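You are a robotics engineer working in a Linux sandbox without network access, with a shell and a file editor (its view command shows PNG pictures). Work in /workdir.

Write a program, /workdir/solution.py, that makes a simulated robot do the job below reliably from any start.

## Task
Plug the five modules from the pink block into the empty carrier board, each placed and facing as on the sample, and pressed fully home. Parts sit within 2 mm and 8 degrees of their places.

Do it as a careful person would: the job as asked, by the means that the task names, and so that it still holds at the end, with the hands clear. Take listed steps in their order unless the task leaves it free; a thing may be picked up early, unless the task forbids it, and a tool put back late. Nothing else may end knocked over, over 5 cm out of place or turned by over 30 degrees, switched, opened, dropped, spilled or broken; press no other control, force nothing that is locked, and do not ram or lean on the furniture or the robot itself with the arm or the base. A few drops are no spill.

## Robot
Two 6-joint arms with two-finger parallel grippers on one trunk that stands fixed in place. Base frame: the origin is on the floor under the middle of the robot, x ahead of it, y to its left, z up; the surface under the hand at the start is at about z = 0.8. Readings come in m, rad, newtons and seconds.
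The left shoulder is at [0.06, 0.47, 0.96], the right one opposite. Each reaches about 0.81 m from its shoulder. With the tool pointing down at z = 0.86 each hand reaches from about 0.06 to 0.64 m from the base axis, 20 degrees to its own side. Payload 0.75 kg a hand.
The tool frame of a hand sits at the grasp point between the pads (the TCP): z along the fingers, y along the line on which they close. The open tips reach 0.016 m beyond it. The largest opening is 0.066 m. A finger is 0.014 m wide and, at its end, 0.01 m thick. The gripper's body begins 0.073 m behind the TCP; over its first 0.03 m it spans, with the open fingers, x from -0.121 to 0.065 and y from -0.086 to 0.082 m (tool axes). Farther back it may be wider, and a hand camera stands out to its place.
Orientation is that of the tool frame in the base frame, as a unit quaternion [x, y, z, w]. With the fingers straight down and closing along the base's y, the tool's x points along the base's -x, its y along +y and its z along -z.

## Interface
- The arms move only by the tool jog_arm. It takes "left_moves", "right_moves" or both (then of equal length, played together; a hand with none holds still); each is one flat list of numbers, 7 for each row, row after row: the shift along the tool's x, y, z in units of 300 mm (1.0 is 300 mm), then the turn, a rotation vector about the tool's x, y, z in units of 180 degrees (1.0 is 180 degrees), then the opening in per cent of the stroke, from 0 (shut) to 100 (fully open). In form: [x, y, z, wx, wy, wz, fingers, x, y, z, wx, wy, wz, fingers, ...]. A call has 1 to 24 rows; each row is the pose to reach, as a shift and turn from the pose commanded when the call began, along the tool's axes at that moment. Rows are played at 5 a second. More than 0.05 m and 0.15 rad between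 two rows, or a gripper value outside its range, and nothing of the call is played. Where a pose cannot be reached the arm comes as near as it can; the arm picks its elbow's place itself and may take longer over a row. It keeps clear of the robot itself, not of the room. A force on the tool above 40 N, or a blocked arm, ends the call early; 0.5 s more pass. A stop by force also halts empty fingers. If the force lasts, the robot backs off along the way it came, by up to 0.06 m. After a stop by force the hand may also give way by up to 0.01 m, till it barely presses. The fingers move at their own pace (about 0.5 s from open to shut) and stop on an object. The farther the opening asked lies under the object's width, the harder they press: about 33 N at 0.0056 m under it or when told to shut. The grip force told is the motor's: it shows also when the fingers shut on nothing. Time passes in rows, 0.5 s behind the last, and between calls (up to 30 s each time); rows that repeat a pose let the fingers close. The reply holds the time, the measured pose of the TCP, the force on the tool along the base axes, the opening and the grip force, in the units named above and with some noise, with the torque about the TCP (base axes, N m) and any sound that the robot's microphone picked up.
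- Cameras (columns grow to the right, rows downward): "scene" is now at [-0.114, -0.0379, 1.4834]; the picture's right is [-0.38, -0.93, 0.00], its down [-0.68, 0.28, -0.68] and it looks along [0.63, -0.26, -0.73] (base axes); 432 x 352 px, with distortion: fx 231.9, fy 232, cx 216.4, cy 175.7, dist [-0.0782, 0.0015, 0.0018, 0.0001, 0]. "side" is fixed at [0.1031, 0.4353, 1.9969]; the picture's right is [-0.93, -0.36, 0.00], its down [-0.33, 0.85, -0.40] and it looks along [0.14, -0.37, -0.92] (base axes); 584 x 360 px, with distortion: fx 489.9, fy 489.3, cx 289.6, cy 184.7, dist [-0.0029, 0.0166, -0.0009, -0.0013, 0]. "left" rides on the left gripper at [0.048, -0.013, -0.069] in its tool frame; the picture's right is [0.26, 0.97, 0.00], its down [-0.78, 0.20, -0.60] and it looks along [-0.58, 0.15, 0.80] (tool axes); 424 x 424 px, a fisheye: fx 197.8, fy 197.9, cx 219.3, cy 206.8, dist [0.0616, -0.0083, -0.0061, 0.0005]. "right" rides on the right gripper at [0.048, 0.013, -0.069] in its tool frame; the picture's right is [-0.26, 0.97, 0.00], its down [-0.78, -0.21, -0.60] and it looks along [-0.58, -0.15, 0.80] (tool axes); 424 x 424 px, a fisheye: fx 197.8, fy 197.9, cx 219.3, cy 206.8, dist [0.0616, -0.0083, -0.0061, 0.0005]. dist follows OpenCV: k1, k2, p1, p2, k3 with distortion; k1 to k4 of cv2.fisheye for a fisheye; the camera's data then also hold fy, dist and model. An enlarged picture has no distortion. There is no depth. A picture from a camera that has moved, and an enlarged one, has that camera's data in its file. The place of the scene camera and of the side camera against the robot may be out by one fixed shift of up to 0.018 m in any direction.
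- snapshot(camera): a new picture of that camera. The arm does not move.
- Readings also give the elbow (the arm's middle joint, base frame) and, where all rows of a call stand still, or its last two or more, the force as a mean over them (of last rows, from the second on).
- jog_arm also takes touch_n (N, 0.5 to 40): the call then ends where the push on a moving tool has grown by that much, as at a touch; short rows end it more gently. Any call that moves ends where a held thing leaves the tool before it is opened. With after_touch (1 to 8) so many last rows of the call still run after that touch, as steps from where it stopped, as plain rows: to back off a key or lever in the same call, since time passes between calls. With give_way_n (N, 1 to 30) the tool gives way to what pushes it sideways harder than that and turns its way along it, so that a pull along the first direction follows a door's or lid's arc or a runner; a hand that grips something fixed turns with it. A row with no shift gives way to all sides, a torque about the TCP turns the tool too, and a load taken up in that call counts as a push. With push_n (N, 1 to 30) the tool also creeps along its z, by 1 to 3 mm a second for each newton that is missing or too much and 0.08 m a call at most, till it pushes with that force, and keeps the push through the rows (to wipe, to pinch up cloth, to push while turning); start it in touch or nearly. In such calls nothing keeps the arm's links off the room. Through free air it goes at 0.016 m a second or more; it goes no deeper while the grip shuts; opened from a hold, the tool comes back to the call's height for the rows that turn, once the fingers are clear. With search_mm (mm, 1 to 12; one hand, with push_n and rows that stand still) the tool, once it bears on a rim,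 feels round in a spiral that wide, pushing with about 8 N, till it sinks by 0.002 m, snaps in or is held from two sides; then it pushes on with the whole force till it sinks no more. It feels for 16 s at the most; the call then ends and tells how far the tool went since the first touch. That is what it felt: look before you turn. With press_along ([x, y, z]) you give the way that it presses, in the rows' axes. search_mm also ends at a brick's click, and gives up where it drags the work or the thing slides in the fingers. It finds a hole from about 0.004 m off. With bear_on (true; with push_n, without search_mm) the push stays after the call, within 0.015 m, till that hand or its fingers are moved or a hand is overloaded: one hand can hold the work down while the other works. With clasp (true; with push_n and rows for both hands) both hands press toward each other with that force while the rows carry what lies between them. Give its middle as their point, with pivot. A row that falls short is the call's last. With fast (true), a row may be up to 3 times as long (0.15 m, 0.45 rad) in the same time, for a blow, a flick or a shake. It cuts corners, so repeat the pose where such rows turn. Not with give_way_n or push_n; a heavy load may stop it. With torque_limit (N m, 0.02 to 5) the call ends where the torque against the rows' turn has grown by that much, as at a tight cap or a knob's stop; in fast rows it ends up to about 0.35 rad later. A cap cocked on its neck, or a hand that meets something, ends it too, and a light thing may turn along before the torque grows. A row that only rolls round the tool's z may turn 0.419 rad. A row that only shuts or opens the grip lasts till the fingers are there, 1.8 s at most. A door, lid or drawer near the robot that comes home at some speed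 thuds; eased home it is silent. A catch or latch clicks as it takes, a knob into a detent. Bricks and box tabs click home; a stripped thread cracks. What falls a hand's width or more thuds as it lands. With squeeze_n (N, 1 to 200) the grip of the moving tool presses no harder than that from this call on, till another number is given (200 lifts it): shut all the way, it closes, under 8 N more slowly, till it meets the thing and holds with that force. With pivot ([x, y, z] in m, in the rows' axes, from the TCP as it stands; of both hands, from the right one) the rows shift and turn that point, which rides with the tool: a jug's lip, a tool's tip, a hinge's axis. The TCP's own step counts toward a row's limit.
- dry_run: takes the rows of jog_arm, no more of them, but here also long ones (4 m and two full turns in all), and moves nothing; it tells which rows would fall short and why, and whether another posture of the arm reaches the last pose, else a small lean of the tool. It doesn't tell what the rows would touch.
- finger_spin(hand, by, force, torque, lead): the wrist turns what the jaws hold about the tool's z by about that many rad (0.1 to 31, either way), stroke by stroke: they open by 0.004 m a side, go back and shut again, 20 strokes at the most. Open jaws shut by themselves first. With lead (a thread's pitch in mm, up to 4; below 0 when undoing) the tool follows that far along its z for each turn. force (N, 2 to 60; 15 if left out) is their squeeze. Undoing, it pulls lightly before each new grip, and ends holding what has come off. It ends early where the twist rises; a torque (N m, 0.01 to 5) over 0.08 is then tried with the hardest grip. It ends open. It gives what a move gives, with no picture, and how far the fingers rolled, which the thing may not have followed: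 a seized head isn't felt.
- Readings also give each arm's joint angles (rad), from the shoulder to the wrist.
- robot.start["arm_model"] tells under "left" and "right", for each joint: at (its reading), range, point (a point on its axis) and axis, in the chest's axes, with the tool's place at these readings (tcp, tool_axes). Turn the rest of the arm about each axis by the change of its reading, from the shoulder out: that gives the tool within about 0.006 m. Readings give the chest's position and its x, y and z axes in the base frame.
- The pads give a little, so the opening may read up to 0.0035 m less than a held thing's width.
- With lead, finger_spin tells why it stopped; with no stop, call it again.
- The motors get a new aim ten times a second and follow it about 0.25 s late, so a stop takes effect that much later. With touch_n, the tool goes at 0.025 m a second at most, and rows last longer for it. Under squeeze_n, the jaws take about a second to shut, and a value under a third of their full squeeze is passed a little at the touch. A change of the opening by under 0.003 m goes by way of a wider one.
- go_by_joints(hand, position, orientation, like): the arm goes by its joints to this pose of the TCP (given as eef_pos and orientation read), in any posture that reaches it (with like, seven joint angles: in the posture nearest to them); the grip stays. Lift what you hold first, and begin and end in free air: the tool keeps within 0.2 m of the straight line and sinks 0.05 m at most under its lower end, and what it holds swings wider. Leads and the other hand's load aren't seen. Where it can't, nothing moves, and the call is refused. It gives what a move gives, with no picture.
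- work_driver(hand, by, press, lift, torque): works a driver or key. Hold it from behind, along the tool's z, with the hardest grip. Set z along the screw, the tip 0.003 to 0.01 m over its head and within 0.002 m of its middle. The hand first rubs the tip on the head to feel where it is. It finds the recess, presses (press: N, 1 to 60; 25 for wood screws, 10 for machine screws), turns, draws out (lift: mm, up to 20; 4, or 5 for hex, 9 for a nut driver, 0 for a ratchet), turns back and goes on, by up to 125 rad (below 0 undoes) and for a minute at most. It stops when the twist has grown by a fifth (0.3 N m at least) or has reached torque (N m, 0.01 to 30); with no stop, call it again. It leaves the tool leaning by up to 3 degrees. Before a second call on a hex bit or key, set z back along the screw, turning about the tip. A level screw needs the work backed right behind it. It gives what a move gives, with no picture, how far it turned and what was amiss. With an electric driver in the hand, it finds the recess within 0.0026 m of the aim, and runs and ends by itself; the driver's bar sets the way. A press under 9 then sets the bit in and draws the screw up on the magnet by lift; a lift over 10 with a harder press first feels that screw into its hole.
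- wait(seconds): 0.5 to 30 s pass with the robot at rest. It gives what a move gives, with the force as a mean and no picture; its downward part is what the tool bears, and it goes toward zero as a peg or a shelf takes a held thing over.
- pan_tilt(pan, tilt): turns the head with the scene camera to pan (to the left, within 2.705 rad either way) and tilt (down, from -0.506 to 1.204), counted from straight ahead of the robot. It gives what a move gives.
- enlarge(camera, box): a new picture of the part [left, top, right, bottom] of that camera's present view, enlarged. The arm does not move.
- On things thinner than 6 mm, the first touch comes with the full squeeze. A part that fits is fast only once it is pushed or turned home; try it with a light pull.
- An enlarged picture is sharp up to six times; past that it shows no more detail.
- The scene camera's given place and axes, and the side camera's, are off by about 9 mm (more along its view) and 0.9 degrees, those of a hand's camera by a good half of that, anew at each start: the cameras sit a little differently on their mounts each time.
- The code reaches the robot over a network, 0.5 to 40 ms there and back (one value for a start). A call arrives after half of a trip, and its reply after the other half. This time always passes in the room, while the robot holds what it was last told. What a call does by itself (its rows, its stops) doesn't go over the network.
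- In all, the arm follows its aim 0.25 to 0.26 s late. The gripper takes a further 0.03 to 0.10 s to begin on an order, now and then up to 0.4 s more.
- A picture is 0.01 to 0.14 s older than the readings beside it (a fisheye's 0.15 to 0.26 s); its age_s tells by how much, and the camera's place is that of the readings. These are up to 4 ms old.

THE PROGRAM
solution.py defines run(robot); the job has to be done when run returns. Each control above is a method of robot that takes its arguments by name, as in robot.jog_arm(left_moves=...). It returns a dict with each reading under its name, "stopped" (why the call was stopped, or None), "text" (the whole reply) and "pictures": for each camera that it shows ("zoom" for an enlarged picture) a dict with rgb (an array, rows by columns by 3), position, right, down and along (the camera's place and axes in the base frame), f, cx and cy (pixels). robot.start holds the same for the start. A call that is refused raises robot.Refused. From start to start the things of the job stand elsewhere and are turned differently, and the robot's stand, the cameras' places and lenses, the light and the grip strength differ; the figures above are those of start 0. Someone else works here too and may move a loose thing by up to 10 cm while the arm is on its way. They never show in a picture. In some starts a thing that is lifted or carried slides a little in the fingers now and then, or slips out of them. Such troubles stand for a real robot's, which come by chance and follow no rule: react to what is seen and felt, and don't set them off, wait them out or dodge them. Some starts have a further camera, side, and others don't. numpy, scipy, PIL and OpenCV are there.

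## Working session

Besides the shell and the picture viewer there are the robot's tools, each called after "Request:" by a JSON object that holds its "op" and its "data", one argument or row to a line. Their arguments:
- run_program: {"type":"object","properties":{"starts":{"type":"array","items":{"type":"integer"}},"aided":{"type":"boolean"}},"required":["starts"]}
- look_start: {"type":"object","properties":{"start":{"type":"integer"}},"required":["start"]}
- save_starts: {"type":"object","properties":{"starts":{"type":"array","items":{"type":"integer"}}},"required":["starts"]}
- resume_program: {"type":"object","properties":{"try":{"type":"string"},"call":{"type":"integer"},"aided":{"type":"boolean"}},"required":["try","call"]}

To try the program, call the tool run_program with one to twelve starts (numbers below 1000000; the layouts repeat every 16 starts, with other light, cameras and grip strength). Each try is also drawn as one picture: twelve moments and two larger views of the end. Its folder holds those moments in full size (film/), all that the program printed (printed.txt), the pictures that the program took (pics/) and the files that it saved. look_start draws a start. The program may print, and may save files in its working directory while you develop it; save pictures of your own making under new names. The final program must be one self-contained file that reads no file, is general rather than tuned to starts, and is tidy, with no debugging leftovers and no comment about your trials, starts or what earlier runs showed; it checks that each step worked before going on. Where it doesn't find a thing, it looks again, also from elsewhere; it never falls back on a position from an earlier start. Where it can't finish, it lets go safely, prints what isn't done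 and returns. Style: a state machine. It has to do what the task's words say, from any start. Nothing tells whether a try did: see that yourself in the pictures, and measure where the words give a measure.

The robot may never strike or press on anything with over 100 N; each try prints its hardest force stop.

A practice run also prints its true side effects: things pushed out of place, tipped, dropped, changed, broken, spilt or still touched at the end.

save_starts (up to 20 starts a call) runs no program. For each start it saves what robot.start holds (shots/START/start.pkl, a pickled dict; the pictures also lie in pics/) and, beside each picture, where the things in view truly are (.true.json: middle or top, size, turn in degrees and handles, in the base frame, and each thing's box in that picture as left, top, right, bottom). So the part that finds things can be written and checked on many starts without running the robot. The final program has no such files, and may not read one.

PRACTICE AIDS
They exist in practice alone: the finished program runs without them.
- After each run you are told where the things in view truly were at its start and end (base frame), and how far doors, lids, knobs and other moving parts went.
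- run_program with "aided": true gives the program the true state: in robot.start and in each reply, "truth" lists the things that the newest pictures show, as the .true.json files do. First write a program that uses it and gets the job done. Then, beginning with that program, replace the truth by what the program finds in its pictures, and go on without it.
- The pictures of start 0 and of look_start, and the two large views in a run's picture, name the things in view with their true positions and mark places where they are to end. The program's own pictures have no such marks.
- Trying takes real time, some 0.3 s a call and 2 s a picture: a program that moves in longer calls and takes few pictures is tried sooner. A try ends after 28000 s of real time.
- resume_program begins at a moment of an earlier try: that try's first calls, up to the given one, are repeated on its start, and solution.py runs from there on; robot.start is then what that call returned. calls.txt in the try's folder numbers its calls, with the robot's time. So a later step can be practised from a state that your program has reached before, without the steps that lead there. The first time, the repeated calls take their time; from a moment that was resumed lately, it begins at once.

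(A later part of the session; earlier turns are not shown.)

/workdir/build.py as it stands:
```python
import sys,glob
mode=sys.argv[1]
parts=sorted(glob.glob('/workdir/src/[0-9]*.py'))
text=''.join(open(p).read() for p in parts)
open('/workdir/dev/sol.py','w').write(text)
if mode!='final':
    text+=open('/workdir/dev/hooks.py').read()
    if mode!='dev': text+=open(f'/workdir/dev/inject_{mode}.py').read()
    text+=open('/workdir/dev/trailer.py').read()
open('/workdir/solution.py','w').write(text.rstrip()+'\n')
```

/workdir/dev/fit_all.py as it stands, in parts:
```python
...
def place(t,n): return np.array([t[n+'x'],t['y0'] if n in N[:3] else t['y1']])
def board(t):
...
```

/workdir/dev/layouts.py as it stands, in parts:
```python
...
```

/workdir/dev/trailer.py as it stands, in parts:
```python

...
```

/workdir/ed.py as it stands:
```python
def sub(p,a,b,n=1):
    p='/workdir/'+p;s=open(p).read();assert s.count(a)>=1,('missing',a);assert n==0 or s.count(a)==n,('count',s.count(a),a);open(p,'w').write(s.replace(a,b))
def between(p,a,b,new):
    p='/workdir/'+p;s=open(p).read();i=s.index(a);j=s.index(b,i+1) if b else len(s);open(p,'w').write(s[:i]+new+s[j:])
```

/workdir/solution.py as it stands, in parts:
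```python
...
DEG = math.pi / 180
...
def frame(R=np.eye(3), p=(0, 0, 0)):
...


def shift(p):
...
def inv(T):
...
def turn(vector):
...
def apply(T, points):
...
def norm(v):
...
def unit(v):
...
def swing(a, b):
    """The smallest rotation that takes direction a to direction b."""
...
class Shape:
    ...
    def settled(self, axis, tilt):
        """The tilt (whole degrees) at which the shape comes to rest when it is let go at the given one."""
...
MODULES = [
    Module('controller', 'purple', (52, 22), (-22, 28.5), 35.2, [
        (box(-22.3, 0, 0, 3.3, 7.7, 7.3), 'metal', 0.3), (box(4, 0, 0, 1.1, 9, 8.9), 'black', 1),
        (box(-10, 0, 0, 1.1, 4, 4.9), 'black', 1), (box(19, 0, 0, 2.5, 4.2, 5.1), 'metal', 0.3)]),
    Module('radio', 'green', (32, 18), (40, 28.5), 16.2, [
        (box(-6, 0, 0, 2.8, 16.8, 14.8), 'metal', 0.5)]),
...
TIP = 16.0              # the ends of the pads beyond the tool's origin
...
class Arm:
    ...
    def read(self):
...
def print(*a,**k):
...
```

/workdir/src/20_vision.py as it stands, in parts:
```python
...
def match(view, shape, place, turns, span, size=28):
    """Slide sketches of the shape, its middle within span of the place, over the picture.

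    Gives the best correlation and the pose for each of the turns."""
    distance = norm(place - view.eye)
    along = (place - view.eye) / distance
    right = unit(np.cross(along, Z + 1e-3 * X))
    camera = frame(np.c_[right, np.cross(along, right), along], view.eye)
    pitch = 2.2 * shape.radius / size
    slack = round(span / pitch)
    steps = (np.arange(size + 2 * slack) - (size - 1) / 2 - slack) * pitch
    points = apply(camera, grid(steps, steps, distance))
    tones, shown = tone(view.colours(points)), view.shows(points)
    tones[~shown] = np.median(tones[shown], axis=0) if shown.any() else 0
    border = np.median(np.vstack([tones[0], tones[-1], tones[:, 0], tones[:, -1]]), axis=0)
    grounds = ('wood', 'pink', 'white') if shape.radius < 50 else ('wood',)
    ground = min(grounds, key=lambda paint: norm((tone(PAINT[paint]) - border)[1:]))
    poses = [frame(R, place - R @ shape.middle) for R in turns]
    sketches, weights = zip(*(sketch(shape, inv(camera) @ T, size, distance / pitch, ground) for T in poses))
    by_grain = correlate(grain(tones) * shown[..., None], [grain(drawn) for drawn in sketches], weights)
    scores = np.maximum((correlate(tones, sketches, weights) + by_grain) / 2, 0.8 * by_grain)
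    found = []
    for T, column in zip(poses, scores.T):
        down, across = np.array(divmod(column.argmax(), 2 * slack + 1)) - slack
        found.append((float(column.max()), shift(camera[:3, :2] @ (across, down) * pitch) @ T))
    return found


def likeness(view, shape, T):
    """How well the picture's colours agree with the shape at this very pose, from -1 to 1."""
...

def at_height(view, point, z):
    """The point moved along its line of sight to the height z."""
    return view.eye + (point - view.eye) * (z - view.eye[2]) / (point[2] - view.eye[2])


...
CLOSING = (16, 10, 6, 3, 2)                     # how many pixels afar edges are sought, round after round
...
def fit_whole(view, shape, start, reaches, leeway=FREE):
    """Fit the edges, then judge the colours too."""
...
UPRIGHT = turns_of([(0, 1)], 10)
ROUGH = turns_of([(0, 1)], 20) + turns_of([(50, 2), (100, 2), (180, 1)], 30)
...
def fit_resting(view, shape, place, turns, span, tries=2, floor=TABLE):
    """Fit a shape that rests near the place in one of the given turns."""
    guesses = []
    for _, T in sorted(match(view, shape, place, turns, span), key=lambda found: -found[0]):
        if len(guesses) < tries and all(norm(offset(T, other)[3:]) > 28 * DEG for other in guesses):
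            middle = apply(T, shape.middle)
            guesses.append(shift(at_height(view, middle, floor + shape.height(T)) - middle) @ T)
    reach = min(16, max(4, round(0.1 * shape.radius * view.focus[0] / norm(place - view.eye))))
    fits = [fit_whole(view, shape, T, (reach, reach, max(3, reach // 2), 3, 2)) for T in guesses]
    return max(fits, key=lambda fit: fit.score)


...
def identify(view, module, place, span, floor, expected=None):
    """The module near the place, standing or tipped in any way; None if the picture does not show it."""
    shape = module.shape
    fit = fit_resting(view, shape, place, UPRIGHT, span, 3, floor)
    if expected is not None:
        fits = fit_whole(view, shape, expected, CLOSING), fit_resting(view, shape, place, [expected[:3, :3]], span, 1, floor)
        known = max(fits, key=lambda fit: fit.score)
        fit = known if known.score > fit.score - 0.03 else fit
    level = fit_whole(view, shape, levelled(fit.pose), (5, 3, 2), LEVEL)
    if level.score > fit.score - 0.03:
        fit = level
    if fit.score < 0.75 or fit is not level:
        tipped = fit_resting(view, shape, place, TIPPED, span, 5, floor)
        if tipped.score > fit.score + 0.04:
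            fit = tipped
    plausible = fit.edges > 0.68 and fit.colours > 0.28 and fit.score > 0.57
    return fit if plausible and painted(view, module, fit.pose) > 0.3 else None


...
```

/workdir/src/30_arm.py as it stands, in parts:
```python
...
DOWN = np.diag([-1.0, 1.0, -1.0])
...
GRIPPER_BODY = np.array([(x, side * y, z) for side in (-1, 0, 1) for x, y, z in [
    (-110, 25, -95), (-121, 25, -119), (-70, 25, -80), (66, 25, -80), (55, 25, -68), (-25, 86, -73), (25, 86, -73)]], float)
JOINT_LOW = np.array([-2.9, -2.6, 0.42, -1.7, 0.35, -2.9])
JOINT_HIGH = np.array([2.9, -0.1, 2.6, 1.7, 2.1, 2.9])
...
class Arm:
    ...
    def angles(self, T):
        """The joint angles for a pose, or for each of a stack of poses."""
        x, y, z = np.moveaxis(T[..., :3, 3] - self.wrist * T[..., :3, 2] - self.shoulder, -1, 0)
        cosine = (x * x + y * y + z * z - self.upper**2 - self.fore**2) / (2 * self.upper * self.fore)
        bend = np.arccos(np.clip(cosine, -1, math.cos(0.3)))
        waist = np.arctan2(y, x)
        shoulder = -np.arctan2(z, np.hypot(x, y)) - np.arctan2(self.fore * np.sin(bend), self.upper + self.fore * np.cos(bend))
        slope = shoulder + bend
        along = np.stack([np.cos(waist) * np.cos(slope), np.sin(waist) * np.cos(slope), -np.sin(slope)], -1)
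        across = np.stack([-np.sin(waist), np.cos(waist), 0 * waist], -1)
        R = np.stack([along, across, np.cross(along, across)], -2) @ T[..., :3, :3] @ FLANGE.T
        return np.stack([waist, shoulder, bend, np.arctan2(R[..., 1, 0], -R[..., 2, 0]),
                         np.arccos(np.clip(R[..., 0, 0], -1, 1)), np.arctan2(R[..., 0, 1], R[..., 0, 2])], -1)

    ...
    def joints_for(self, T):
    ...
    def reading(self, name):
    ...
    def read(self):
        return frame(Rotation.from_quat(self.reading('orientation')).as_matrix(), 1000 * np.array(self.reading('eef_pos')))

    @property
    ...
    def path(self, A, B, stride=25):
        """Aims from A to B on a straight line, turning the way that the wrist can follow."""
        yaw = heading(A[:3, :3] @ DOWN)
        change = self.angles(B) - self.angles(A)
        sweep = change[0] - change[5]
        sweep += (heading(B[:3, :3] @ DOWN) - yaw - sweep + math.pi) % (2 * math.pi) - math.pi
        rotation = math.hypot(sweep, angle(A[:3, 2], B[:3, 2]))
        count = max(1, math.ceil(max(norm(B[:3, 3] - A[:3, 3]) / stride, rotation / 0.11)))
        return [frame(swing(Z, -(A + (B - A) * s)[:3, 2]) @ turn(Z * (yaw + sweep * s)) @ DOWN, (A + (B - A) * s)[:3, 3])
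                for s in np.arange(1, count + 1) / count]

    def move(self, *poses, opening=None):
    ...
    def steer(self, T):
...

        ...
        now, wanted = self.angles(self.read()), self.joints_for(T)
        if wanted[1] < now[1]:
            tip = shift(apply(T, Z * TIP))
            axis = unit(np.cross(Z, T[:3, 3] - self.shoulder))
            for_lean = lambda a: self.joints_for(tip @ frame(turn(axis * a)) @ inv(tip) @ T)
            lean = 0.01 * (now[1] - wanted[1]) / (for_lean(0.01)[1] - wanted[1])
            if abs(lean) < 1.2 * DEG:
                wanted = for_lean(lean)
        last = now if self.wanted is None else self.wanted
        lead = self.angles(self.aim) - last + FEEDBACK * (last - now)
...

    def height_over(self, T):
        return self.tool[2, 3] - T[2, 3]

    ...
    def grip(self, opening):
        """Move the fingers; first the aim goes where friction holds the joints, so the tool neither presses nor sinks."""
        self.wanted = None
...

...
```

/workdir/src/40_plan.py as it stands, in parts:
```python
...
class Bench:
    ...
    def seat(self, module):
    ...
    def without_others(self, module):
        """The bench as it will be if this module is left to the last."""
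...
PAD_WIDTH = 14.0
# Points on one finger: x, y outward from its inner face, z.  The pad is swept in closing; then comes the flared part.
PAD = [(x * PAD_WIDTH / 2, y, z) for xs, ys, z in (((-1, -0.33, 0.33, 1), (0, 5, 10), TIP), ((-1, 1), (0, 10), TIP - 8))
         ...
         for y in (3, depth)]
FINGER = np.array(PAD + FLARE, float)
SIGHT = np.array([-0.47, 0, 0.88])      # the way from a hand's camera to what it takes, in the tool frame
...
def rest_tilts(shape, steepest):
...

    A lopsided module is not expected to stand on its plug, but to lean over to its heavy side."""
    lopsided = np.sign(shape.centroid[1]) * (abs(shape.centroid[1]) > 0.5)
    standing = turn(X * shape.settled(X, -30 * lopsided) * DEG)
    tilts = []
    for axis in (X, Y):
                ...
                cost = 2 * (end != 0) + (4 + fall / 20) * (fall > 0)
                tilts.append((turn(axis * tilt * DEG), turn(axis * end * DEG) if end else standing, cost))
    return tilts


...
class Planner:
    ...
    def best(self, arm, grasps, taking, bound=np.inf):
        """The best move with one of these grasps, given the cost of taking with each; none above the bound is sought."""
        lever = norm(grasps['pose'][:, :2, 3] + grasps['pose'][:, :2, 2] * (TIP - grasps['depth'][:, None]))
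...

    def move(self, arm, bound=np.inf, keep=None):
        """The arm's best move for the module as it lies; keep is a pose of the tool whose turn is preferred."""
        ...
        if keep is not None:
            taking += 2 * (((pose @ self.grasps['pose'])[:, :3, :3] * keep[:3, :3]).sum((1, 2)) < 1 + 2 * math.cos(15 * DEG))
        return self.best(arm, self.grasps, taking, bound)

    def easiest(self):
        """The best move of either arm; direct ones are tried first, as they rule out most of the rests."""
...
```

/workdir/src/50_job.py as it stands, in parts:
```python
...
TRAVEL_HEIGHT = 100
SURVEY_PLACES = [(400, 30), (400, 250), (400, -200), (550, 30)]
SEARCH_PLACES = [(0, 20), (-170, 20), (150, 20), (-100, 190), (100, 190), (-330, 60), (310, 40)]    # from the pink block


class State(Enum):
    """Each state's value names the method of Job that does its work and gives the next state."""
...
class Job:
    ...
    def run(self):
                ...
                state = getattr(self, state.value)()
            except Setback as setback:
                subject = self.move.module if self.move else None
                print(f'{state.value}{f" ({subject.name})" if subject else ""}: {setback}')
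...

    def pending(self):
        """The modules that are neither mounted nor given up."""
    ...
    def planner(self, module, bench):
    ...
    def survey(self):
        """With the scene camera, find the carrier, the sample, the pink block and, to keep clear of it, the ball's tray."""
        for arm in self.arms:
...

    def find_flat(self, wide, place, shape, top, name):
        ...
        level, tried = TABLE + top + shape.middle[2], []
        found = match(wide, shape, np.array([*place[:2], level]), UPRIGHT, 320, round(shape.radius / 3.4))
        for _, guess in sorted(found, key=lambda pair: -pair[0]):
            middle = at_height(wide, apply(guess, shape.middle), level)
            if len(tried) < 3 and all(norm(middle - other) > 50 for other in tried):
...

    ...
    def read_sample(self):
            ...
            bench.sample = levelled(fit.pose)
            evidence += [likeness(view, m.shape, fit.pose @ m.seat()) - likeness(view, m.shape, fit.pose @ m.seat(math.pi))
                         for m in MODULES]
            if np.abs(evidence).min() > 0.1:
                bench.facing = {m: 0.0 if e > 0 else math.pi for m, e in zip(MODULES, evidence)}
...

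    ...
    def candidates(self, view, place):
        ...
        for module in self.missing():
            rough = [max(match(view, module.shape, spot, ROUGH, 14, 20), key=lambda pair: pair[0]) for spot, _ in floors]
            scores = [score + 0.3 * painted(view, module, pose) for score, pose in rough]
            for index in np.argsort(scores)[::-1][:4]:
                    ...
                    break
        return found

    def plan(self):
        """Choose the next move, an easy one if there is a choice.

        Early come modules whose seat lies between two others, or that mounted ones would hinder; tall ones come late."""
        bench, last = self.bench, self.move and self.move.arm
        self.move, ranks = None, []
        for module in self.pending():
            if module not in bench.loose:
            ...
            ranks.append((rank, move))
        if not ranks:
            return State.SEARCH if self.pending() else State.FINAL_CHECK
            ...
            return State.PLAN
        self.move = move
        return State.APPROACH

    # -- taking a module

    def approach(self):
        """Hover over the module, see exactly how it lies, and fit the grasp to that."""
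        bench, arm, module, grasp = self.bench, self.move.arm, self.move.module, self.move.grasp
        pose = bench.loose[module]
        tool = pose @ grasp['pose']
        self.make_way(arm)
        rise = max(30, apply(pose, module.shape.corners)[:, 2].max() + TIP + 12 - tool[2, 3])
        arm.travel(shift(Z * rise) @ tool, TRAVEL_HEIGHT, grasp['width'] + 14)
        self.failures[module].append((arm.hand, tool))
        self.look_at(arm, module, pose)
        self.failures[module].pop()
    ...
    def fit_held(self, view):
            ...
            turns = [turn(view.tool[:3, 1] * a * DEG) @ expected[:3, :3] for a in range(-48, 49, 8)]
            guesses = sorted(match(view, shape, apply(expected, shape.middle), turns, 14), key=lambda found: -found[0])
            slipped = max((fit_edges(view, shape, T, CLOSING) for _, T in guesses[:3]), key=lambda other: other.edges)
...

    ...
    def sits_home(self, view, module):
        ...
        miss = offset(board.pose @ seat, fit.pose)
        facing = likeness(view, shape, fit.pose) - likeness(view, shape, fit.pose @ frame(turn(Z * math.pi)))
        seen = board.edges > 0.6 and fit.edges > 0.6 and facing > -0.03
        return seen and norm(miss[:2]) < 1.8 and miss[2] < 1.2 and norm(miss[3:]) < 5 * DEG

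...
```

```bash
cd /workdir && python3 - <<'E'
from ed import *
sub('src/40_plan.py','''    A lopsided module is not expected to stand on its plug, but to lean over to its heavy side."""
    lopsided = np.sign(shape.centroid[1]) * (abs(shape.centroid[1]) > 0.5)
    standing = turn(X * shape.settled(X, -30 * lopsided) * DEG)
''','''    A lopsided module is let go leaning slightly to its heavy side, lest it rock over that way."""
    lean = turn(-X * shape.centroid[1] * 1.5 * DEG)
''')
sub('src/40_plan.py',"tilts.append((turn(axis * tilt * DEG), turn(axis * end * DEG) if end else standing, cost))","tilts.append((turn(axis * tilt * DEG) @ lean, turn(axis * end * DEG), cost))")
E
python3 build.py final; python3 - <<'E'
import ast,re,collections
src=open('/workdir/solution.py').read();t=ast.parse(src)
names=collections.Counter(re.findall(r'[A-Za-z_]\w*',src))
print('once:',[n.name for n in ast.walk(t) if isinstance(n,(ast.FunctionDef,ast.ClassDef)) and names[n.name]==1])
print('const once:',[x.id for n in t.body if isinstance(n,ast.Assign) for tg in n.targets for x in ast.walk(tg) if isinstance(x,ast.Name) and names[x.id]==1])
print('imports once:',[a.name for n in t.body if isinstance(n,(ast.Import,ast.ImportFrom)) for a in n.names if names[(a.asname or a.name).split('.')[-1]]==1])
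for f in ast.walk(t):
    if isinstance(f,ast.FunctionDef):
        st={x.id for x in ast.walk(f) if isinstance(x,ast.Name) and isinstance(x.ctx,ast.Store)}|{a.arg for a in f.args.args}
        ld={x.id for x in ast.walk(f) if isinstance(x,ast.Name) and isinstance(x.ctx,ast.Load)}
        if st-ld-{'_','self'}: print(f.name,st-ld-{'_','self'})
for i,l in enumerate(src.split('\n'),1):
    if len(l)>120: print(i,len(l),l.strip()[:70])
print(len(src.split('\n')))
E
```

```text
once: []
const once: []
imports once: []
540 125 fits = fit_whole(view, shape, expected, CLOSING), fit_resting(view, sh
571 124 (-110, 25, -95), (-121, 25, -119), (-70, 25, -80), (66, 25, -80), (55,
677 127 shoulder = -np.arctan2(z, np.hypot(x, y)) - np.arctan2(self.fore * np.
717 123 return frame(Rotation.from_quat(self.reading('orientation')).as_matrix
777 121 return [frame(swing(Z, -(A + (B - A) * s)[:3, 2]) @ turn(Z * (yaw + sw
857 122 """Move the fingers; first the aim goes where friction holds the joint
934 126 FLARE = [(x * width, y, z) for x in (-1, 1) for width, depth, z in ((1
1069 121 """The best move with one of these grasps, given the cost of taking wi
1091 125 taking += 2 * (((pose @ self.grasps['pose'])[:, :3, :3] * keep[:3, :3]
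1106 121 SEARCH_PLACES = [(0, 20), (-170, 20), (150, 20), (-100, 190), (100, 19
1198 124 """With the scene camera, find the carrier, the sample, the pink block
1278 123 evidence += [likeness(view, m.shape, fit.pose @ m.seat()) - likeness(v
1322 121 rough = [max(match(view, module.shape, spot, ROUGH, 14, 20), key=lambd
1341 121 Early come modules whose seat lies between two others, or that mounted
1348 125 rank = move.cost + 2 * (move.arm is not last) + 2 * self.setbacks[modu
1629
```

```bash
cd /workdir && python3 - <<'E'
from ed import *
sub('src/20_vision.py',"""        fits = fit_whole(view, shape, expected, CLOSING), fit_resting(view, shape, place, [expected[:3, :3]], span, 1, floor)
        known = max(fits, key=lambda fit: fit.score)
""","""        shifted = fit_resting(view, shape, place, [expected[:3, :3]], span, 1, floor)
        known = max(fit_whole(view, shape, expected, CLOSING), shifted, key=lambda other: other.score)
""")
sub('src/30_arm.py',"""    (-110, 25, -95), (-121, 25, -119), (-70, 25, -80), (66, 25, -80), (55, 25, -68), (-25, 86, -73), (25, 86, -73)]], float)""",
"""    (-110, 25, -95), (-121, 25, -119), (-70, 25, -80), (66, 25, -80), (55, 25, -68),
    (-25, 86, -73), (25, 86, -73)]], float)""")
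sub('src/30_arm.py',"""        shoulder = -np.arctan2(z, np.hypot(x, y)) - np.arctan2(self.fore * np.sin(bend), self.upper + self.fore * np.cos(bend))
""","""        rise = np.arctan2(z, np.hypot(x, y))
        shoulder = -rise - np.arctan2(self.fore * np.sin(bend), self.upper + self.fore * np.cos(bend))
""")
sub('src/30_arm.py',"""        return frame(Rotation.from_quat(self.reading('orientation')).as_matrix(), 1000 * np.array(self.reading('eef_pos')))
""","""        R = Rotation.from_quat(self.reading('orientation')).as_matrix()
        return frame(R, 1000 * np.array(self.reading('eef_pos')))
""")
sub('src/30_arm.py',"""        return [frame(swing(Z, -(A + (B - A) * s)[:3, 2]) @ turn(Z * (yaw + sweep * s)) @ DOWN, (A + (B - A) * s)[:3, 3])
                for s in np.arange(1, count + 1) / count]
""","""        blends = [(A + (B - A) * share, yaw + sweep * share) for share in np.arange(1, count + 1) / count]
        return [frame(swing(Z, -T[:3, 2]) @ turn(Z * turned) @ DOWN, T[:3, 3]) for T, turned in blends]
""")
sub('src/30_arm.py','"""Move the fingers; first the aim goes where friction holds the joints, so the tool neither presses nor sinks."""',
 '"""Move the fingers, with the aim where friction holds the joints, so the tool neither presses nor sinks."""')
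sub('src/30_arm.py',"""            tip = shift(apply(T, Z * TIP))
            axis = unit(np.cross(Z, T[:3, 3] - self.shoulder))
            for_lean = lambda a: self.joints_for(tip @ frame(turn(axis * a)) @ inv(tip) @ T)
            lean = 0.01 * (now[1] - wanted[1]) / (for_lean(0.01)[1] - wanted[1])
            if abs(lean) < 1.2 * DEG:
                wanted = for_lean(lean)
""","""            lean = 0.01 * (now[1] - wanted[1]) / (self.joints_for(self.leaning(T, 0.01))[1] - wanted[1])
            if abs(lean) < 1.2 * DEG:
                wanted = self.joints_for(self.leaning(T, lean))
""")
sub('src/30_arm.py',"""    def height_over(self, T):""","""    def leaning(self, T, lean):
        \"\"\"The pose turned about the fingers' tip, away from the shoulder.\"\"\"
        tip = shift(apply(T, Z * TIP))
        axis = unit(np.cross(Z, T[:3, 3] - self.shoulder))
        return tip @ frame(turn(axis * lean)) @ inv(tip) @ T

    def height_over(self, T):""")
between('src/40_plan.py',"# Points on one finger","FINGER = ","""# Points on one finger: x, y outward from its inner face, z.  The pad is swept in closing; behind it the finger flares.
PAD = [(x * PAD_WIDTH / 2, y, z) for xs, ys, z in [((-1, -0.33, 0.33, 1), (0, 5, 10), TIP), ((-1, 1), (0, 10), TIP - 8)]
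       for x in xs for y in ys]
FLARE = [(x, y, z) for width, depth, z in [(10, 11, -4), (14, 16, -17), (18, 21, -30), (20, 28, -50)]
         for x in (-width, width) for y in (3, depth)]
""")
sub('src/40_plan.py','"""The best move with one of these grasps, given the cost of taking with each; none above the bound is sought."""',
 '"""The best move with one of these grasps, given the cost of taking with each; rests only under the bound."""')
sub('src/40_plan.py',"""            taking += 2 * (((pose @ self.grasps['pose'])[:, :3, :3] * keep[:3, :3]).sum((1, 2)) < 1 + 2 * math.cos(15 * DEG))
""","""            trace = ((pose @ self.grasps['pose'])[:, :3, :3] * keep[:3, :3]).sum((1, 2))
            taking += 2 * ((trace - 1) / 2 < math.cos(15 * DEG))
""")
sub('src/50_job.py',"""SURVEY_PLACES = [(400, 30), (400, 250), (400, -200), (550, 30)]
SEARCH_PLACES = [(0, 20), (-170, 20), (150, 20), (-100, 190), (100, 190), (-330, 60), (310, 40)]    # from the pink block
""","""# Where to look: for the boards, on the table before the robot; for the modules, round the pink block.
SURVEY_PLACES = [(400, 30), (400, 250), (400, -200), (550, 30)]
SEARCH_PLACES = [(0, 20), (-170, 20), (150, 20), (-100, 190), (100, 190), (-330, 60), (310, 40)]
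""")
sub('src/50_job.py','"""With the scene camera, find the carrier, the sample, the pink block and, to keep clear of it, the ball\'s tray."""',
 '"""With the scene camera, find the carrier, the sample, the pink block and, to keep clear of it, the tray."""')
sub('src/50_job.py',"""            evidence += [likeness(view, m.shape, fit.pose @ m.seat()) - likeness(view, m.shape, fit.pose @ m.seat(math.pi))
                         for m in MODULES]
""","""            evidence += [right_way_round(view, module.shape, fit.pose @ module.seat()) for module in MODULES]
""")
sub('src/50_job.py',"""        facing = likeness(view, shape, fit.pose) - likeness(view, shape, fit.pose @ frame(turn(Z * math.pi)))
        seen = board.edges > 0.6 and fit.edges > 0.6 and facing > -0.03
""","""        seen = board.edges > 0.6 and fit.edges > 0.6 and right_way_round(view, shape, fit.pose) > -0.03
""")
sub('src/20_vision.py',"def at_height(view","""def right_way_round(view, shape, T):
    \"\"\"By how much the picture is more like the shape at this pose than like it turned end for end.\"\"\"
    return likeness(view, shape, T) - likeness(view, shape, T @ frame(turn(Z * math.pi)))


def at_height(view""")
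sub('src/50_job.py',"""            rough = [max(match(view, module.shape, spot, ROUGH, 14, 20), key=lambda pair: pair[0]) for spot, _ in floors]
""","""            rough = [match(view, module.shape, spot, ROUGH, 14, 20)[0] for spot, _ in floors]
""")
sub('src/20_vision.py',"    Gives the best correlation and the pose for each of the turns.","    Gives the best correlation and the pose for each of the turns, the best first.")
sub('src/20_vision.py',"""@ T))
    return found
""","""@ T))
    return sorted(found, key=lambda pair: -pair[0])
""")
sub('src/20_vision.py',"in sorted(match(view, shape, place, turns, span), key=lambda found: -found[0]):","in match(view, shape, place, turns, span):")
sub('src/50_job.py',"""        found = match(wide, shape, np.array([*place[:2], level]), UPRIGHT, 320, round(shape.radius / 3.4))
        for _, guess in sorted(found, key=lambda pair: -pair[0]):
""","""        for _, guess in match(wide, shape, np.array([*place[:2], level]), UPRIGHT, 320, round(shape.radius / 3.4)):
""")
sub('src/50_job.py',"guesses = sorted(match(view, shape, apply(expected, shape.middle), turns, 14), key=lambda found: -found[0])","guesses = match(view, shape, apply(expected, shape.middle), turns, 14)")
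between('src/50_job.py','    def plan(self):',"        if not ranks:",'''    def plan(self):
        """Choose the next move, an easy one if there is a choice."""
        bench, last = self.bench, self.move and self.move.arm
        self.move = None
        moves = [self.planner(module, bench).easiest() for module in self.pending() if module in bench.loose]
        ranks = [(self.rank(move) + 2 * (move.arm is not last), move) for move in moves]
''')
sub('src/50_job.py',"""        self.move = move
        return State.APPROACH

    # -- taking""",'''        self.move = move
        return State.APPROACH

    def rank(self, move):
        """Early come modules whose seat lies between two others, or that mounted ones would hinder; tall ones late."""
        bench, module = self.bench, move.module
        sides = {np.sign(m.socket[0] - module.socket[0]) for m in MODULES if m.socket[1] == module.socket[1]}
        rank = move.cost + 2 * self.setbacks[module] + module.shape.corners[:, 2].max() / 10 - 9 * (len(sides) == 3)
        seats = [bench.seat(other)[:2, 3] for other in self.pending() if other is not module]
        if np.isfinite(move.cost) and any(norm(seat - bench.loose[module][:2, 3]) < 80 for seat in seats):
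            later = self.planner(module, bench.without_others(module)).easiest()
            rank -= 3 * np.clip(later.cost - move.cost, 0, 30)
        return rank

    # -- taking''')
sub('src/50_job.py',"""            except Setback as setback:
                subject""","""            except (Setback, ValueError, cv2.error) as setback:     # the latter: a fit with nothing to go by
                subject""")
E
python3 build.py final; awk 'length>120{print FILENAME":"NR": "length}' solution.py; python3 build.py dev; cd dev; timeout 500 python3 tp.py 0 9 14
```

```text
0 6s blu LY c3.0 g1.5 0/0.96>0/1.24  | yel RY c1.7 g0.0 18/0.82>18/1.00  | pur RY c5.7 g0.0 0/1.76>0/1.03 REST0 | pur LY c0.7 g0.0 -12/0.88>-12/1.34  | gre RY c5.9 g0.0 24/1.48>24/0.89  | red RY c5.7 g0.0 29/1.28>29/0.67 
9 102s blu RY c10.0 g1.5 0/1.28>1/0.77 REST1 | blu RX c11.1 g1.0 -2/0.76>34/1.44 REST1 | blu RX c11.1 g1.0 -2/0.76>34/1.44 REST1 | blu RX c11.1 g1.0 -2/0.76>34/1.44 REST1 | blu RX c11.1 g1.0 -2/0.76>34/1.44 REST1 | blu RX c11.1 g1.0 -2/0.76>34/1.44 REST1 | blu RX c11.1 g1.0 -2/0.76>34/1.44 REST1 | blu RX c11.1 g1.0 -2/0.76>34/1.44 REST1 | blu RX c11.1 g1.0 -2/0.76>34/1.44 REST1 | blu RX c11.1 g1.0 -2/0.76>34/1.44 REST1 | blu RX c11.1 g1.0 -2/0.76>34/1.44 REST1 | blu RX c11.1 g1.0 -2/0.76>34/1.44 REST1 | blu RX c11.1 g1.0 -2/0.76>34/1.44 REST1 | blu RX c11.1 g1.0 -2/0.76>34/1.44 REST1
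14 24s red LX c5.6 g2.5 -18/0.86>-18/1.48  | gre LX c1.8 g1.0 -12/1.05>-12/0.81  | blu RY c11.8 g0.0 -29/0.72>-30/0.84 REST1 | blu LX c7.6 g2.0 32/0.64>-6/1.14  | yel LY c4.9 g0.0 -29/0.73>-29/1.32  | pur RY c6.7 g0.0 0/1.33>0/0.81 REST0 | pur LY c1.6 g0.0 -18/0.85>-18/1.21 
```

```bash
cd /workdir && sed -i "/mv.module.colour=='blue' and angle/d" dev/tp.py && python3 build.py final && python3 -m py_compile solution.py && rm -rf __pycache__ && cp -r src dev/src_020 && grep -n "truth\|open(\|pickle" solution.py; md5sum solution.py
```

```text
c56d0183c661a0da988b800daf621a92  solution.py
```

Request:
{"op": "run_program", "data": {
  "starts": [100,101,102,103,104,105,106,107]
}}

```text
start 100: the program ran to its end; ended at 480 s after 338 calls; force stops 0; side effects: none; picture: runs/020_start100/film.png
truly, at the start (base frame, m): purple controller module middle [0.408, -0.205, 0.808], turned -64.0 degrees; green radio module middle [0.555, -0.16, 0.808], turned -1.0 degrees; red thumbstick module middle [0.589, 0.053, 0.819], turned -80.0 degrees; blue screen module middle [0.378, -0.027, 0.807], turned -146.0 degrees; yellow keypad module middle [0.597, -0.043, 0.81], turned 32.0 degrees; white trackball middle [0.492, -0.22, 0.818], turned -108.0 degrees; pink antistatic block middle [0.478, -0.066, 0.804], turned -90.0 degrees; black parts tray middle [0.492, -0.22, 0.808], turned -108.0 degrees; flux brush middle [0.65, 0.0, 0.808], turned -90.0 degrees
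truly, at the end (base frame, m): purple controller module middle [0.503, 0.112, 0.82], turned -90.0 degrees; green radio module middle [0.503, 0.05, 0.82], turned -90.0 degrees; red thumbstick module middle [0.455, 0.135, 0.832], turned -90.0 degrees; blue screen module middle [0.455, 0.09, 0.82], turned -90.0 degrees; yellow keypad module middle [0.455, 0.044, 0.823], turned -90.0 degrees; white trackball middle [0.492, -0.22, 0.818], turned -108.0 degrees; black parts tray middle [0.492, -0.22, 0.808], turned -108.0 degrees; direction pad middle [0.686, -0.537, 0.827], turned to 0.0 degrees (shut 0.0, open 5.0)
truly, parts that move: direction pad turns from 0 (shut) to 5 (open) degrees: 0 at the start, 0 to 0 on the way, 0 at the end
All five modules are plugged in as on the sample.

start 101: the program ran to its end; ended at 301 s after 212 calls; force stops 0; side effects: none; picture: runs/020_start101/film.png
truly, at the start (base frame, m): purple controller module middle [0.295, -0.184, 0.808], turned -22.0 degrees; green radio module middle [0.442, -0.027, 0.808], turned 90.0 degrees; red thumbstick module middle [0.22, -0.046, 0.819], turned 0.0 degrees; blue screen module middle [0.442, 0.078, 0.807], turned 36.0 degrees; yellow keypad module middle [0.243, 0.041, 0.81], turned -170.0 degrees; pink antistatic block middle [0.328, -0.066, 0.804], turned -90.0 degrees; white trackball middle [0.388, -0.208, 0.818], turned -88.0 degrees; black parts tray middle [0.388, -0.208, 0.808], turned -88.0 degrees; flux brush middle [0.5, 0.0, 0.808], turned -90.0 degrees; small green lead board middle [0.58, -0.15, 0.804], turned -90.0 degrees; bench cloth middle [0.573, 0.238, 0.801]; sponge middle [0.6, 0.02, 0.816]; solder reel middle [0.647, -0.28,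 0.813], turned -90.0 degrees; soldering iron middle [0.73, -0.15, 0.828], turned -90.0 degrees; iron rest middle [0.73, -0.168, 0.82], turned -90.0 degrees
truly, at the end (base frame, m): purple controller module middle [0.353, 0.112, 0.82], turned -90.0 degrees; green radio module middle [0.353, 0.05, 0.82], turned -90.0 degrees; red thumbstick module middle [0.305, 0.135, 0.832], turned -90.0 degrees; blue screen module middle [0.305, 0.09, 0.82], turned -90.0 degrees; yellow keypad module middle [0.305, 0.045, 0.823], turned -90.0 degrees; direction pad middle [0.537, -0.537, 0.827], turned to 0.0 degrees (shut 0.0, open 5.0); gamepad front shell middle [0.536, -0.556, 0.814], turned -90.0 degrees; white trackball middle [0.388, -0.208, 0.818], turned -88.0 degrees; black parts tray middle [0.388, -0.208, 0.808], turned -88.0 degrees; thumbstick cap middle [0.614, -0.52, 0.811], turned -90.0 degrees; clear sensor lens middle [0.623, -0.544, 0.806], turned -90.0 degrees; gamepad back shell middle [0.525, -0.713, 0.821], turned -90.0 degrees; bench cloth middle [0.573, 0.238, 0.801]; green circuit board middle [0.623, -0.61, 0.803], turned -90.0 degrees; grid mat middle [0.627, -0.6, 0.801], turned -90.0 degrees; white ball holder middle [0.667, -0.547, 0.819], turned -90.0 degrees
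truly, parts that move: direction pad turns from 0 (shut) to 5 (open) degrees: 0 at the start, 0 to 0 on the way, 0 at the end
All five modules are plugged in as on the sample.

start 102: the program ran to its end; ended at 447 s after 324 calls; force stops 0; side effects: none; picture: runs/020_start102/film.png
truly, at the start (base frame, m): purple controller module middle [0.448, -0.308, 0.808], turned 129.0 degrees; green radio module middle [0.422, -0.228, 0.808], turned -34.0 degrees; red thumbstick module middle [0.545, -0.13, 0.819], turned 31.0 degrees; blue screen module middle [0.321, -0.154, 0.807], turned 96.0 degrees; yellow keypad module middle [0.509, 0.07, 0.81], turned 155.0 degrees; pink antistatic block middle [0.428, -0.166, 0.804], turned -90.0 degrees; white trackball middle [0.531, -0.289, 0.818], turned -77.0 degrees; black parts tray middle [0.531, -0.289, 0.808], turned -77.0 degrees; flux brush middle [0.6, -0.1, 0.808], turned -90.0 degrees; small green lead board middle [0.68, -0.25, 0.804], turned -90.0 degrees
truly, at the end (base frame, m): purple controller module middle [0.453, 0.012, 0.82], turned -90.0 degrees; green radio module middle [0.453, -0.05, 0.82], turned -90.0 degrees; red thumbstick module middle [0.405, 0.035, 0.832], turned -89.0 degrees; blue screen module middle [0.405, -0.01, 0.82], turned -90.0 degrees; yellow keypad module middle [0.405, -0.055, 0.823], turned -90.0 degrees; white trackball middle [0.531, -0.289, 0.818], turned -77.0 degrees; black parts tray middle [0.531, -0.289, 0.808], turned -77.0 degrees; pink antistatic block middle [0.428, -0.168, 0.804], turned -90.0 degrees; direction pad middle [0.637, -0.637, 0.827], turned to 0.0 degrees (shut 0.0, open 5.0); gamepad front shell middle [0.636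, -0.656, 0.814], turned -90.0 degrees
truly, parts that move: direction pad turns from 0 (shut) to 5 (open) degrees: 0 at the start, 0 to 0 on the way, 0 at the end
All five modules are plugged in as on the sample.

start 103: the program ran to its end; ended at 409 s after 293 calls; force stops 0; side effects: none; picture: runs/020_start103/film.png
truly, at the start (base frame, m): purple controller module middle [0.271, -0.07, 0.808], turned 94.0 degrees; green radio module middle [0.472, -0.003, 0.808], turned 117.0 degrees; red thumbstick module middle [0.498, -0.08, 0.819], turned -135.0 degrees; blue screen module middle [0.392, -0.216, 0.807], turned -160.0 degrees; yellow keypad module middle [0.32, -0.243, 0.81], turned -172.0 degrees; pink antistatic block middle [0.378, -0.116, 0.804], turned -90.0 degrees; flux brush middle [0.55, -0.05, 0.808], turned -90.0 degrees; white trackball middle [0.471, -0.223, 0.818], turned -89.0 degrees; black parts tray middle [0.471, -0.223, 0.808], turned -89.0 degrees; sponge middle [0.65, -0.03, 0.816]; bench cloth middle [0.623, 0.188, 0.801]; small green lead board middle [0.63, -0.2, 0.804], turned -90.0 degrees
truly, at the end (base frame, m): purple controller module middle [0.403, 0.062, 0.82], turned -90.0 degrees; green radio module middle [0.403, 0.0, 0.82], turned -90.0 degrees; red thumbstick module middle [0.355, 0.086, 0.832], turned -90.0 degrees; blue screen module middle [0.355, 0.04, 0.82], turned -90.0 degrees; yellow keypad module middle [0.355, -0.005, 0.823], turned -90.0 degrees; direction pad middle [0.587, -0.587, 0.827], turned to 0.0 degrees (shut 0.0, open 5.0); white trackball middle [0.471, -0.223, 0.818], turned -89.0 degrees; black parts tray middle [0.471, -0.223, 0.808], turned -89.0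 degrees; gamepad front shell middle [0.586, -0.606, 0.814], turned -90.0 degrees; thumbstick cap middle [0.664, -0.57, 0.811], turned -90.0 degrees; pink antistatic block middle [0.377, -0.122, 0.804], turned -90.0 degrees; bench cloth middle [0.623, 0.188, 0.801]; gamepad back shell middle [0.575, -0.763, 0.821], turned -90.0 degrees
truly, parts that move: direction pad turns from 0 (shut) to 5 (open) degrees: 0 at the start, 0 to 0 on the way, 0 at the end
All five modules are plugged in as on the sample.

start 104: the program ran to its end; ended at 492 s after 333 calls; force stops 0; side effects: none; picture: runs/020_start104/film.png
truly, at the start (base frame, m): purple controller module middle [0.536, -0.104, 0.808], turned 56.0 degrees; green radio module middle [0.346, -0.217, 0.808], turned 174.0 degrees; red thumbstick module middle [0.325, -0.12, 0.819], turned 48.0 degrees; blue screen module middle [0.334, 0.022, 0.807], turned 166.0 degrees; yellow keypad module middle [0.526, 0.052, 0.81], turned 138.0 degrees; pink antistatic block middle [0.428, -0.066, 0.804], turned -90.0 degrees; white trackball middle [0.487, -0.215, 0.818], turned -101.0 degrees; flux brush middle [0.6, 0.0, 0.808], turned -90.0 degrees; black parts tray middle [0.487, -0.215, 0.808], turned -101.0 degrees; bench cloth middle [0.673, 0.238, 0.801]; sponge middle [0.7, 0.02, 0.816]
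truly, at the end (base frame, m): purple controller module middle [0.453, 0.111, 0.82], turned -90.0 degrees; green radio module middle [0.453, 0.05, 0.82], turned -90.0 degrees; red thumbstick module middle [0.404, 0.135, 0.832], turned -89.0 degrees; blue screen module middle [0.405, 0.09, 0.82], turned -90.0 degrees; yellow keypad module middle [0.405, 0.045, 0.823], turned -90.0 degrees; white trackball middle [0.487, -0.215, 0.818], turned -101.0 degrees; black parts tray middle [0.487, -0.215, 0.808], turned -101.0 degrees; direction pad middle [0.636, -0.537, 0.827], turned to 0.0 degrees (shut 0.0, open 5.0); gamepad front shell middle [0.636, -0.556, 0.814], turned -90.0 degrees
truly, parts that move: direction pad turns from 0 (shut) to 5 (open) degrees: 0 at the start, 0 to 0 on the way, 0 at the end
approach (screen): the module is not where it was
All five modules are plugged in as on the sample.

start 105: the program ran to its end; ended at 620 s after 441 calls; force stops 0; side effects: none; picture: runs/020_start105/film.png
truly, at the start (base frame, m): purple controller module middle [0.542, -0.017, 0.808], turned -6.0 degrees; green radio module middle [0.521, -0.139, 0.808], turned 162.0 degrees; red thumbstick module middle [0.317, 0.018, 0.812], turned 19.0 degrees; blue screen module middle [0.336, -0.075, 0.807], turned 110.0 degrees; yellow keypad module middle [0.554, 0.071, 0.81], turned 61.0 degrees; pink antistatic block middle [0.428, -0.066, 0.804], turned -90.0 degrees; white trackball middle [0.525, -0.215, 0.818], turned -62.0 degrees; black parts tray middle [0.525, -0.215, 0.808], turned -62.0 degrees; flux brush middle [0.6, 0.0, 0.808], turned -90.0 degrees; small green lead board middle [0.68, -0.15, 0.804], turned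 -90.0 degrees
truly, at the end (base frame, m): purple controller module middle [0.453, 0.112, 0.82], turned -90.0 degrees; green radio module middle [0.453, 0.05, 0.821], turned -90.0 degrees; red thumbstick module middle [0.405, 0.135, 0.832], turned -90.0 degrees; blue screen module middle [0.405, 0.09, 0.82], turned -90.0 degrees; yellow keypad module middle [0.405, 0.045, 0.823], turned -90.0 degrees; white trackball middle [0.525, -0.215, 0.818], turned -62.0 degrees; direction pad middle [0.636, -0.537, 0.827], turned to 0.0 degrees (shut 0.0, open 5.0); black parts tray middle [0.525, -0.215, 0.808], turned -62.0 degrees; gamepad front shell middle [0.636, -0.556, 0.814], turned -90.0 degrees
truly, parts that move: direction pad turns from 0 (shut) to 5 (open) degrees: 0 at the start, 0 to 0 on the way, 0 at the end
inspect (thumbstick): the module is not where it was
grasp (thumbstick): the fingers closed to 0.0 mm
All five modules are plugged in as on the sample.

start 106: the program ran to its end; ended at 364 s after 260 calls; force stops 0; side effects: none; picture: runs/020_start106/film.png
truly, at the start (base frame, m): purple controller module middle [0.489, 0.127, 0.808], turned 164.0 degrees; green radio module middle [0.315, 0.054, 0.808], turned 5.0 degrees; red thumbstick module middle [0.498, -0.069, 0.819], turned -90.0 degrees; blue screen module middle [0.493, 0.069, 0.807], turned 99.0 degrees; yellow keypad module middle [0.347, -0.128, 0.81], turned 39.0 degrees; pink antistatic block middle [0.378, -0.016, 0.804], turned -90.0 degrees; white trackball middle [0.482, -0.133, 0.818], turned -109.0 degrees; black parts tray middle [0.482, -0.133, 0.808], turned -109.0 degrees; flux brush middle [0.55, 0.05, 0.808], turned -90.0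 degrees; small green lead board middle [0.63, -0.1, 0.804], turned -90.0 degrees; sponge middle [0.65, 0.07, 0.816]; bench cloth middle [0.623, 0.288, 0.801]; solder reel middle [0.697, -0.23, 0.813], turned -90.0 degrees
truly, at the end (base frame, m): purple controller module middle [0.403, 0.162, 0.82], turned -90.0 degrees; green radio module middle [0.403, 0.1, 0.82], turned -90.0 degrees; red thumbstick module middle [0.355, 0.185, 0.832], turned -90.0 degrees; blue screen module middle [0.355, 0.14, 0.82], turned -91.0 degrees; yellow keypad module middle [0.355, 0.095, 0.823], turned -90.0 degrees; direction pad middle [0.587, -0.487, 0.827], turned to 0.0 degrees (shut 0.0, open 5.0); gamepad front shell middle [0.586, -0.506, 0.814], turned -90.0 degrees; gamepad back shell middle [0.575, -0.663, 0.821], turned -90.0 degrees; thumbstick cap middle [0.664, -0.47, 0.811], turned -90.0 degrees; bench cloth middle [0.623, 0.288, 0.801]; white trackball middle [0.482, -0.133, 0.818], turned -109.0 degrees; green circuit board middle [0.673, -0.56, 0.803], turned -90.0 degrees; grid mat middle [0.677, -0.55, 0.801], turned -90.0 degrees; black parts tray middle [0.482, -0.133, 0.808], turned -109.0 degrees; white ball holder middle [0.717, -0.497, 0.819], turned -90.0 degrees; purple microcontroller board middle [0.717, -0.556, 0.805], turned -90.0 degrees
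truly, parts that move: direction pad turns from 0 (shut) to 5 (open) degrees: 0 at the start, 0 to 0 on the way, 0 at the end
approach (screen): the module is not where it was
All five modules are plugged in as on the sample.

start 107: the program ran to its end; ended at 267 s after 215 calls; force stops 0; side effects: none; picture: runs/020_start107/film.png
truly, at the start (base frame, m): purple controller module middle [0.444, -0.04, 0.808], turned 104.0 degrees; green radio module middle [0.384, 0.139, 0.808], turned 88.0 degrees; red thumbstick module middle [0.592, 0.031, 0.819], turned -163.0 degrees; blue screen module middle [0.372, -0.015, 0.807], turned 10.0 degrees; yellow keypad module middle [0.402, -0.108, 0.81], turned -46.0 degrees; pink antistatic block middle [0.478, 0.034, 0.804], turned -90.0 degrees; white trackball middle [0.603, -0.102, 0.818], turned -72.0 degrees; black parts tray middle [0.603, -0.102, 0.808], turned -72.0 degrees; flux brush middle [0.65, 0.1, 0.808], turned -90.0 degrees
truly, at the end (base frame, m): purple controller module middle [0.503, 0.212, 0.82], turned -90.0 degrees; green radio module middle [0.503, 0.15, 0.82], turned -89.0 degrees; red thumbstick module middle [0.455, 0.235, 0.832], turned -89.0 degrees; blue screen module middle [0.455, 0.19, 0.82], turned -90.0 degrees; yellow keypad module middle [0.455, 0.145, 0.823], turned -90.0 degrees; direction pad middle [0.687, -0.437, 0.827], turned to 0.0 degrees (shut 0.0, open 5.0); gamepad front shell middle [0.686, -0.456, 0.814], turned -90.0 degrees
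truly, parts that move: direction pad turns from 0 (shut) to 5 (open) degrees: 0 at the start, 0 to 0 on the way, 0 at the end
All five modules are plugged in as on the sample.
```

View /workdir/runs/020_start105/film.png

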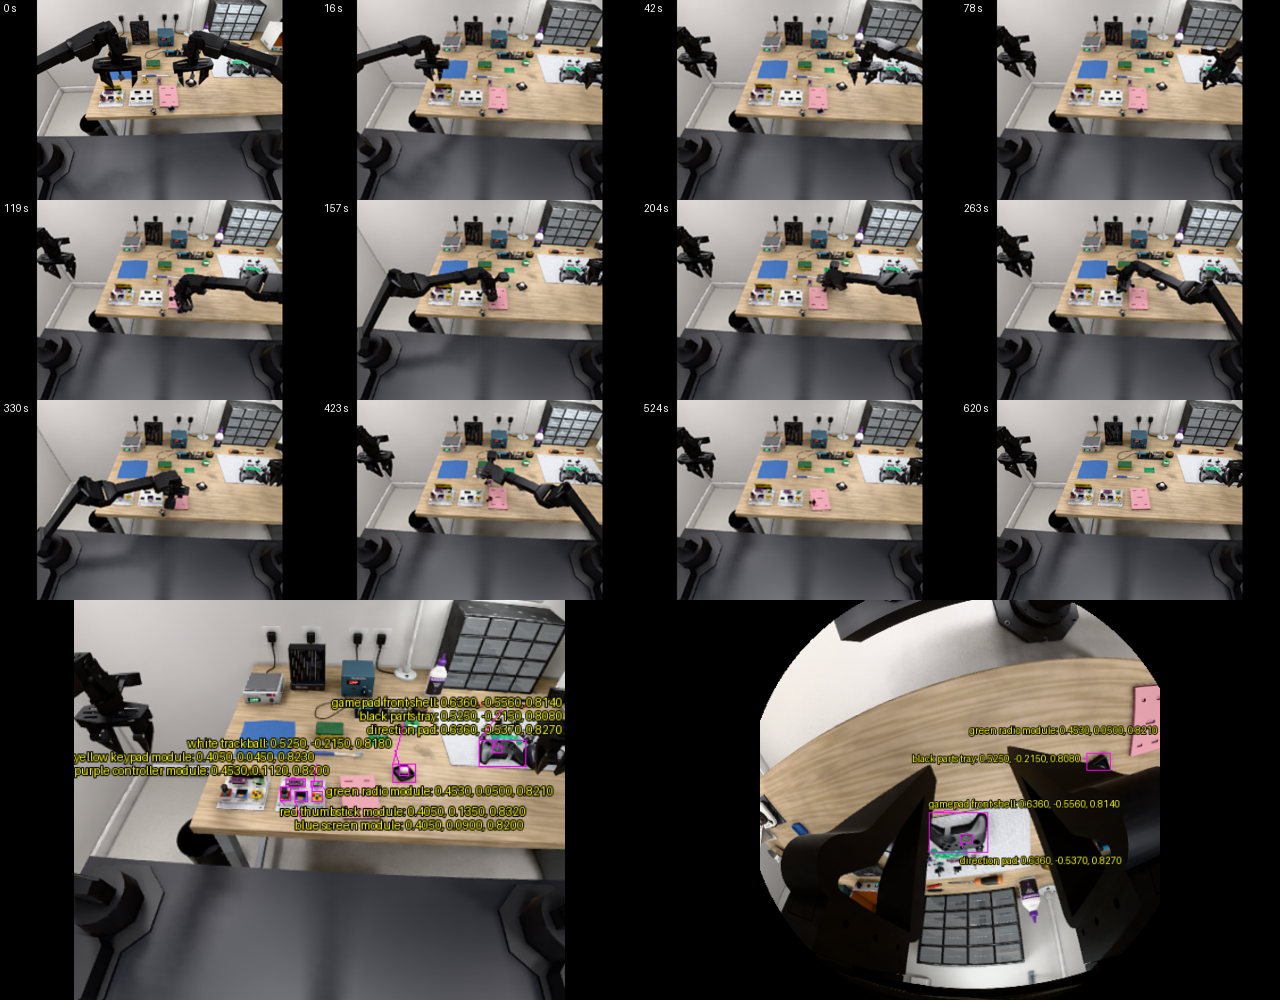

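```bash
cd /workdir/runs/020_start105 && ls . pics | head -90 | tr '\n' ' '; cat printed.txt; head -3 calls.txt | cut -c1-300; grep -ci snap calls.txt
```

```text
.: calls.txt film film.png pics printed.txt solution.py  pics: 000_left.json 000_left.png 000_right.json 000_right.png 000_scene.json 000_scene.png 000_side.json 000_side.png 009_scene.json 009_scene.png 010_zoom.json 010_zoom.png 011_zoom.json 011_zoom.png 012_zoom.json 012_zoom.png 013_zoom.json 013_zoom.png 014_zoom.json 014_zoom.png 016_zoom.json 016_zoom.png 019_zoom.json 019_zoom.png 021_zoom.json 021_zoom.png 024_zoom.json 024_zoom.png 028_zoom.json 028_zoom.png 031_zoom.json 031_zoom.png 035_zoom.json 035_zoom.png 037_zoom.json 037_zoom.png 039_zoom.json 039_zoom.png 042_zoom.json 042_zoom.png 046_zoom.json 046_zoom.png 050_zoom.json 050_zoom.png 055_zoom.json 055_zoom.png 059_zoom.json 059_zoom.png 062_zoom.json 062_zoom.png 063_zoom.json 063_zoom.png 066_zoom.json 066_zoom.png 080_zoom.json 080_zoom.png 092_zoom.json 092_zoom.png 097_zoom.json 097_zoom.png 109_zoom.json 109_zoom.png 132_zoom.json 132_zoom.png 136_zoom.json 136_zoom.png 149_zoom.json 149_zoom.png 152_zoom.json 152_zoom.png 165_zoom.json 165_zoom.png 168_zoom.json 168_zoom.png 182_zoom.json 182_zoom.png 225_zoom.json 225_zoom.png 230_zoom.json 230_zoom.png 232_zoom.json inspect (thumbstick): the module is not where it was
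grasp (thumbstick): the fingers closed to 0.0 mm
All five modules are plugged in as on the sample.
1 0.8 s go_by_joints
2 1.5 s go_by_joints
3 5.2 s jog_arm
1
```

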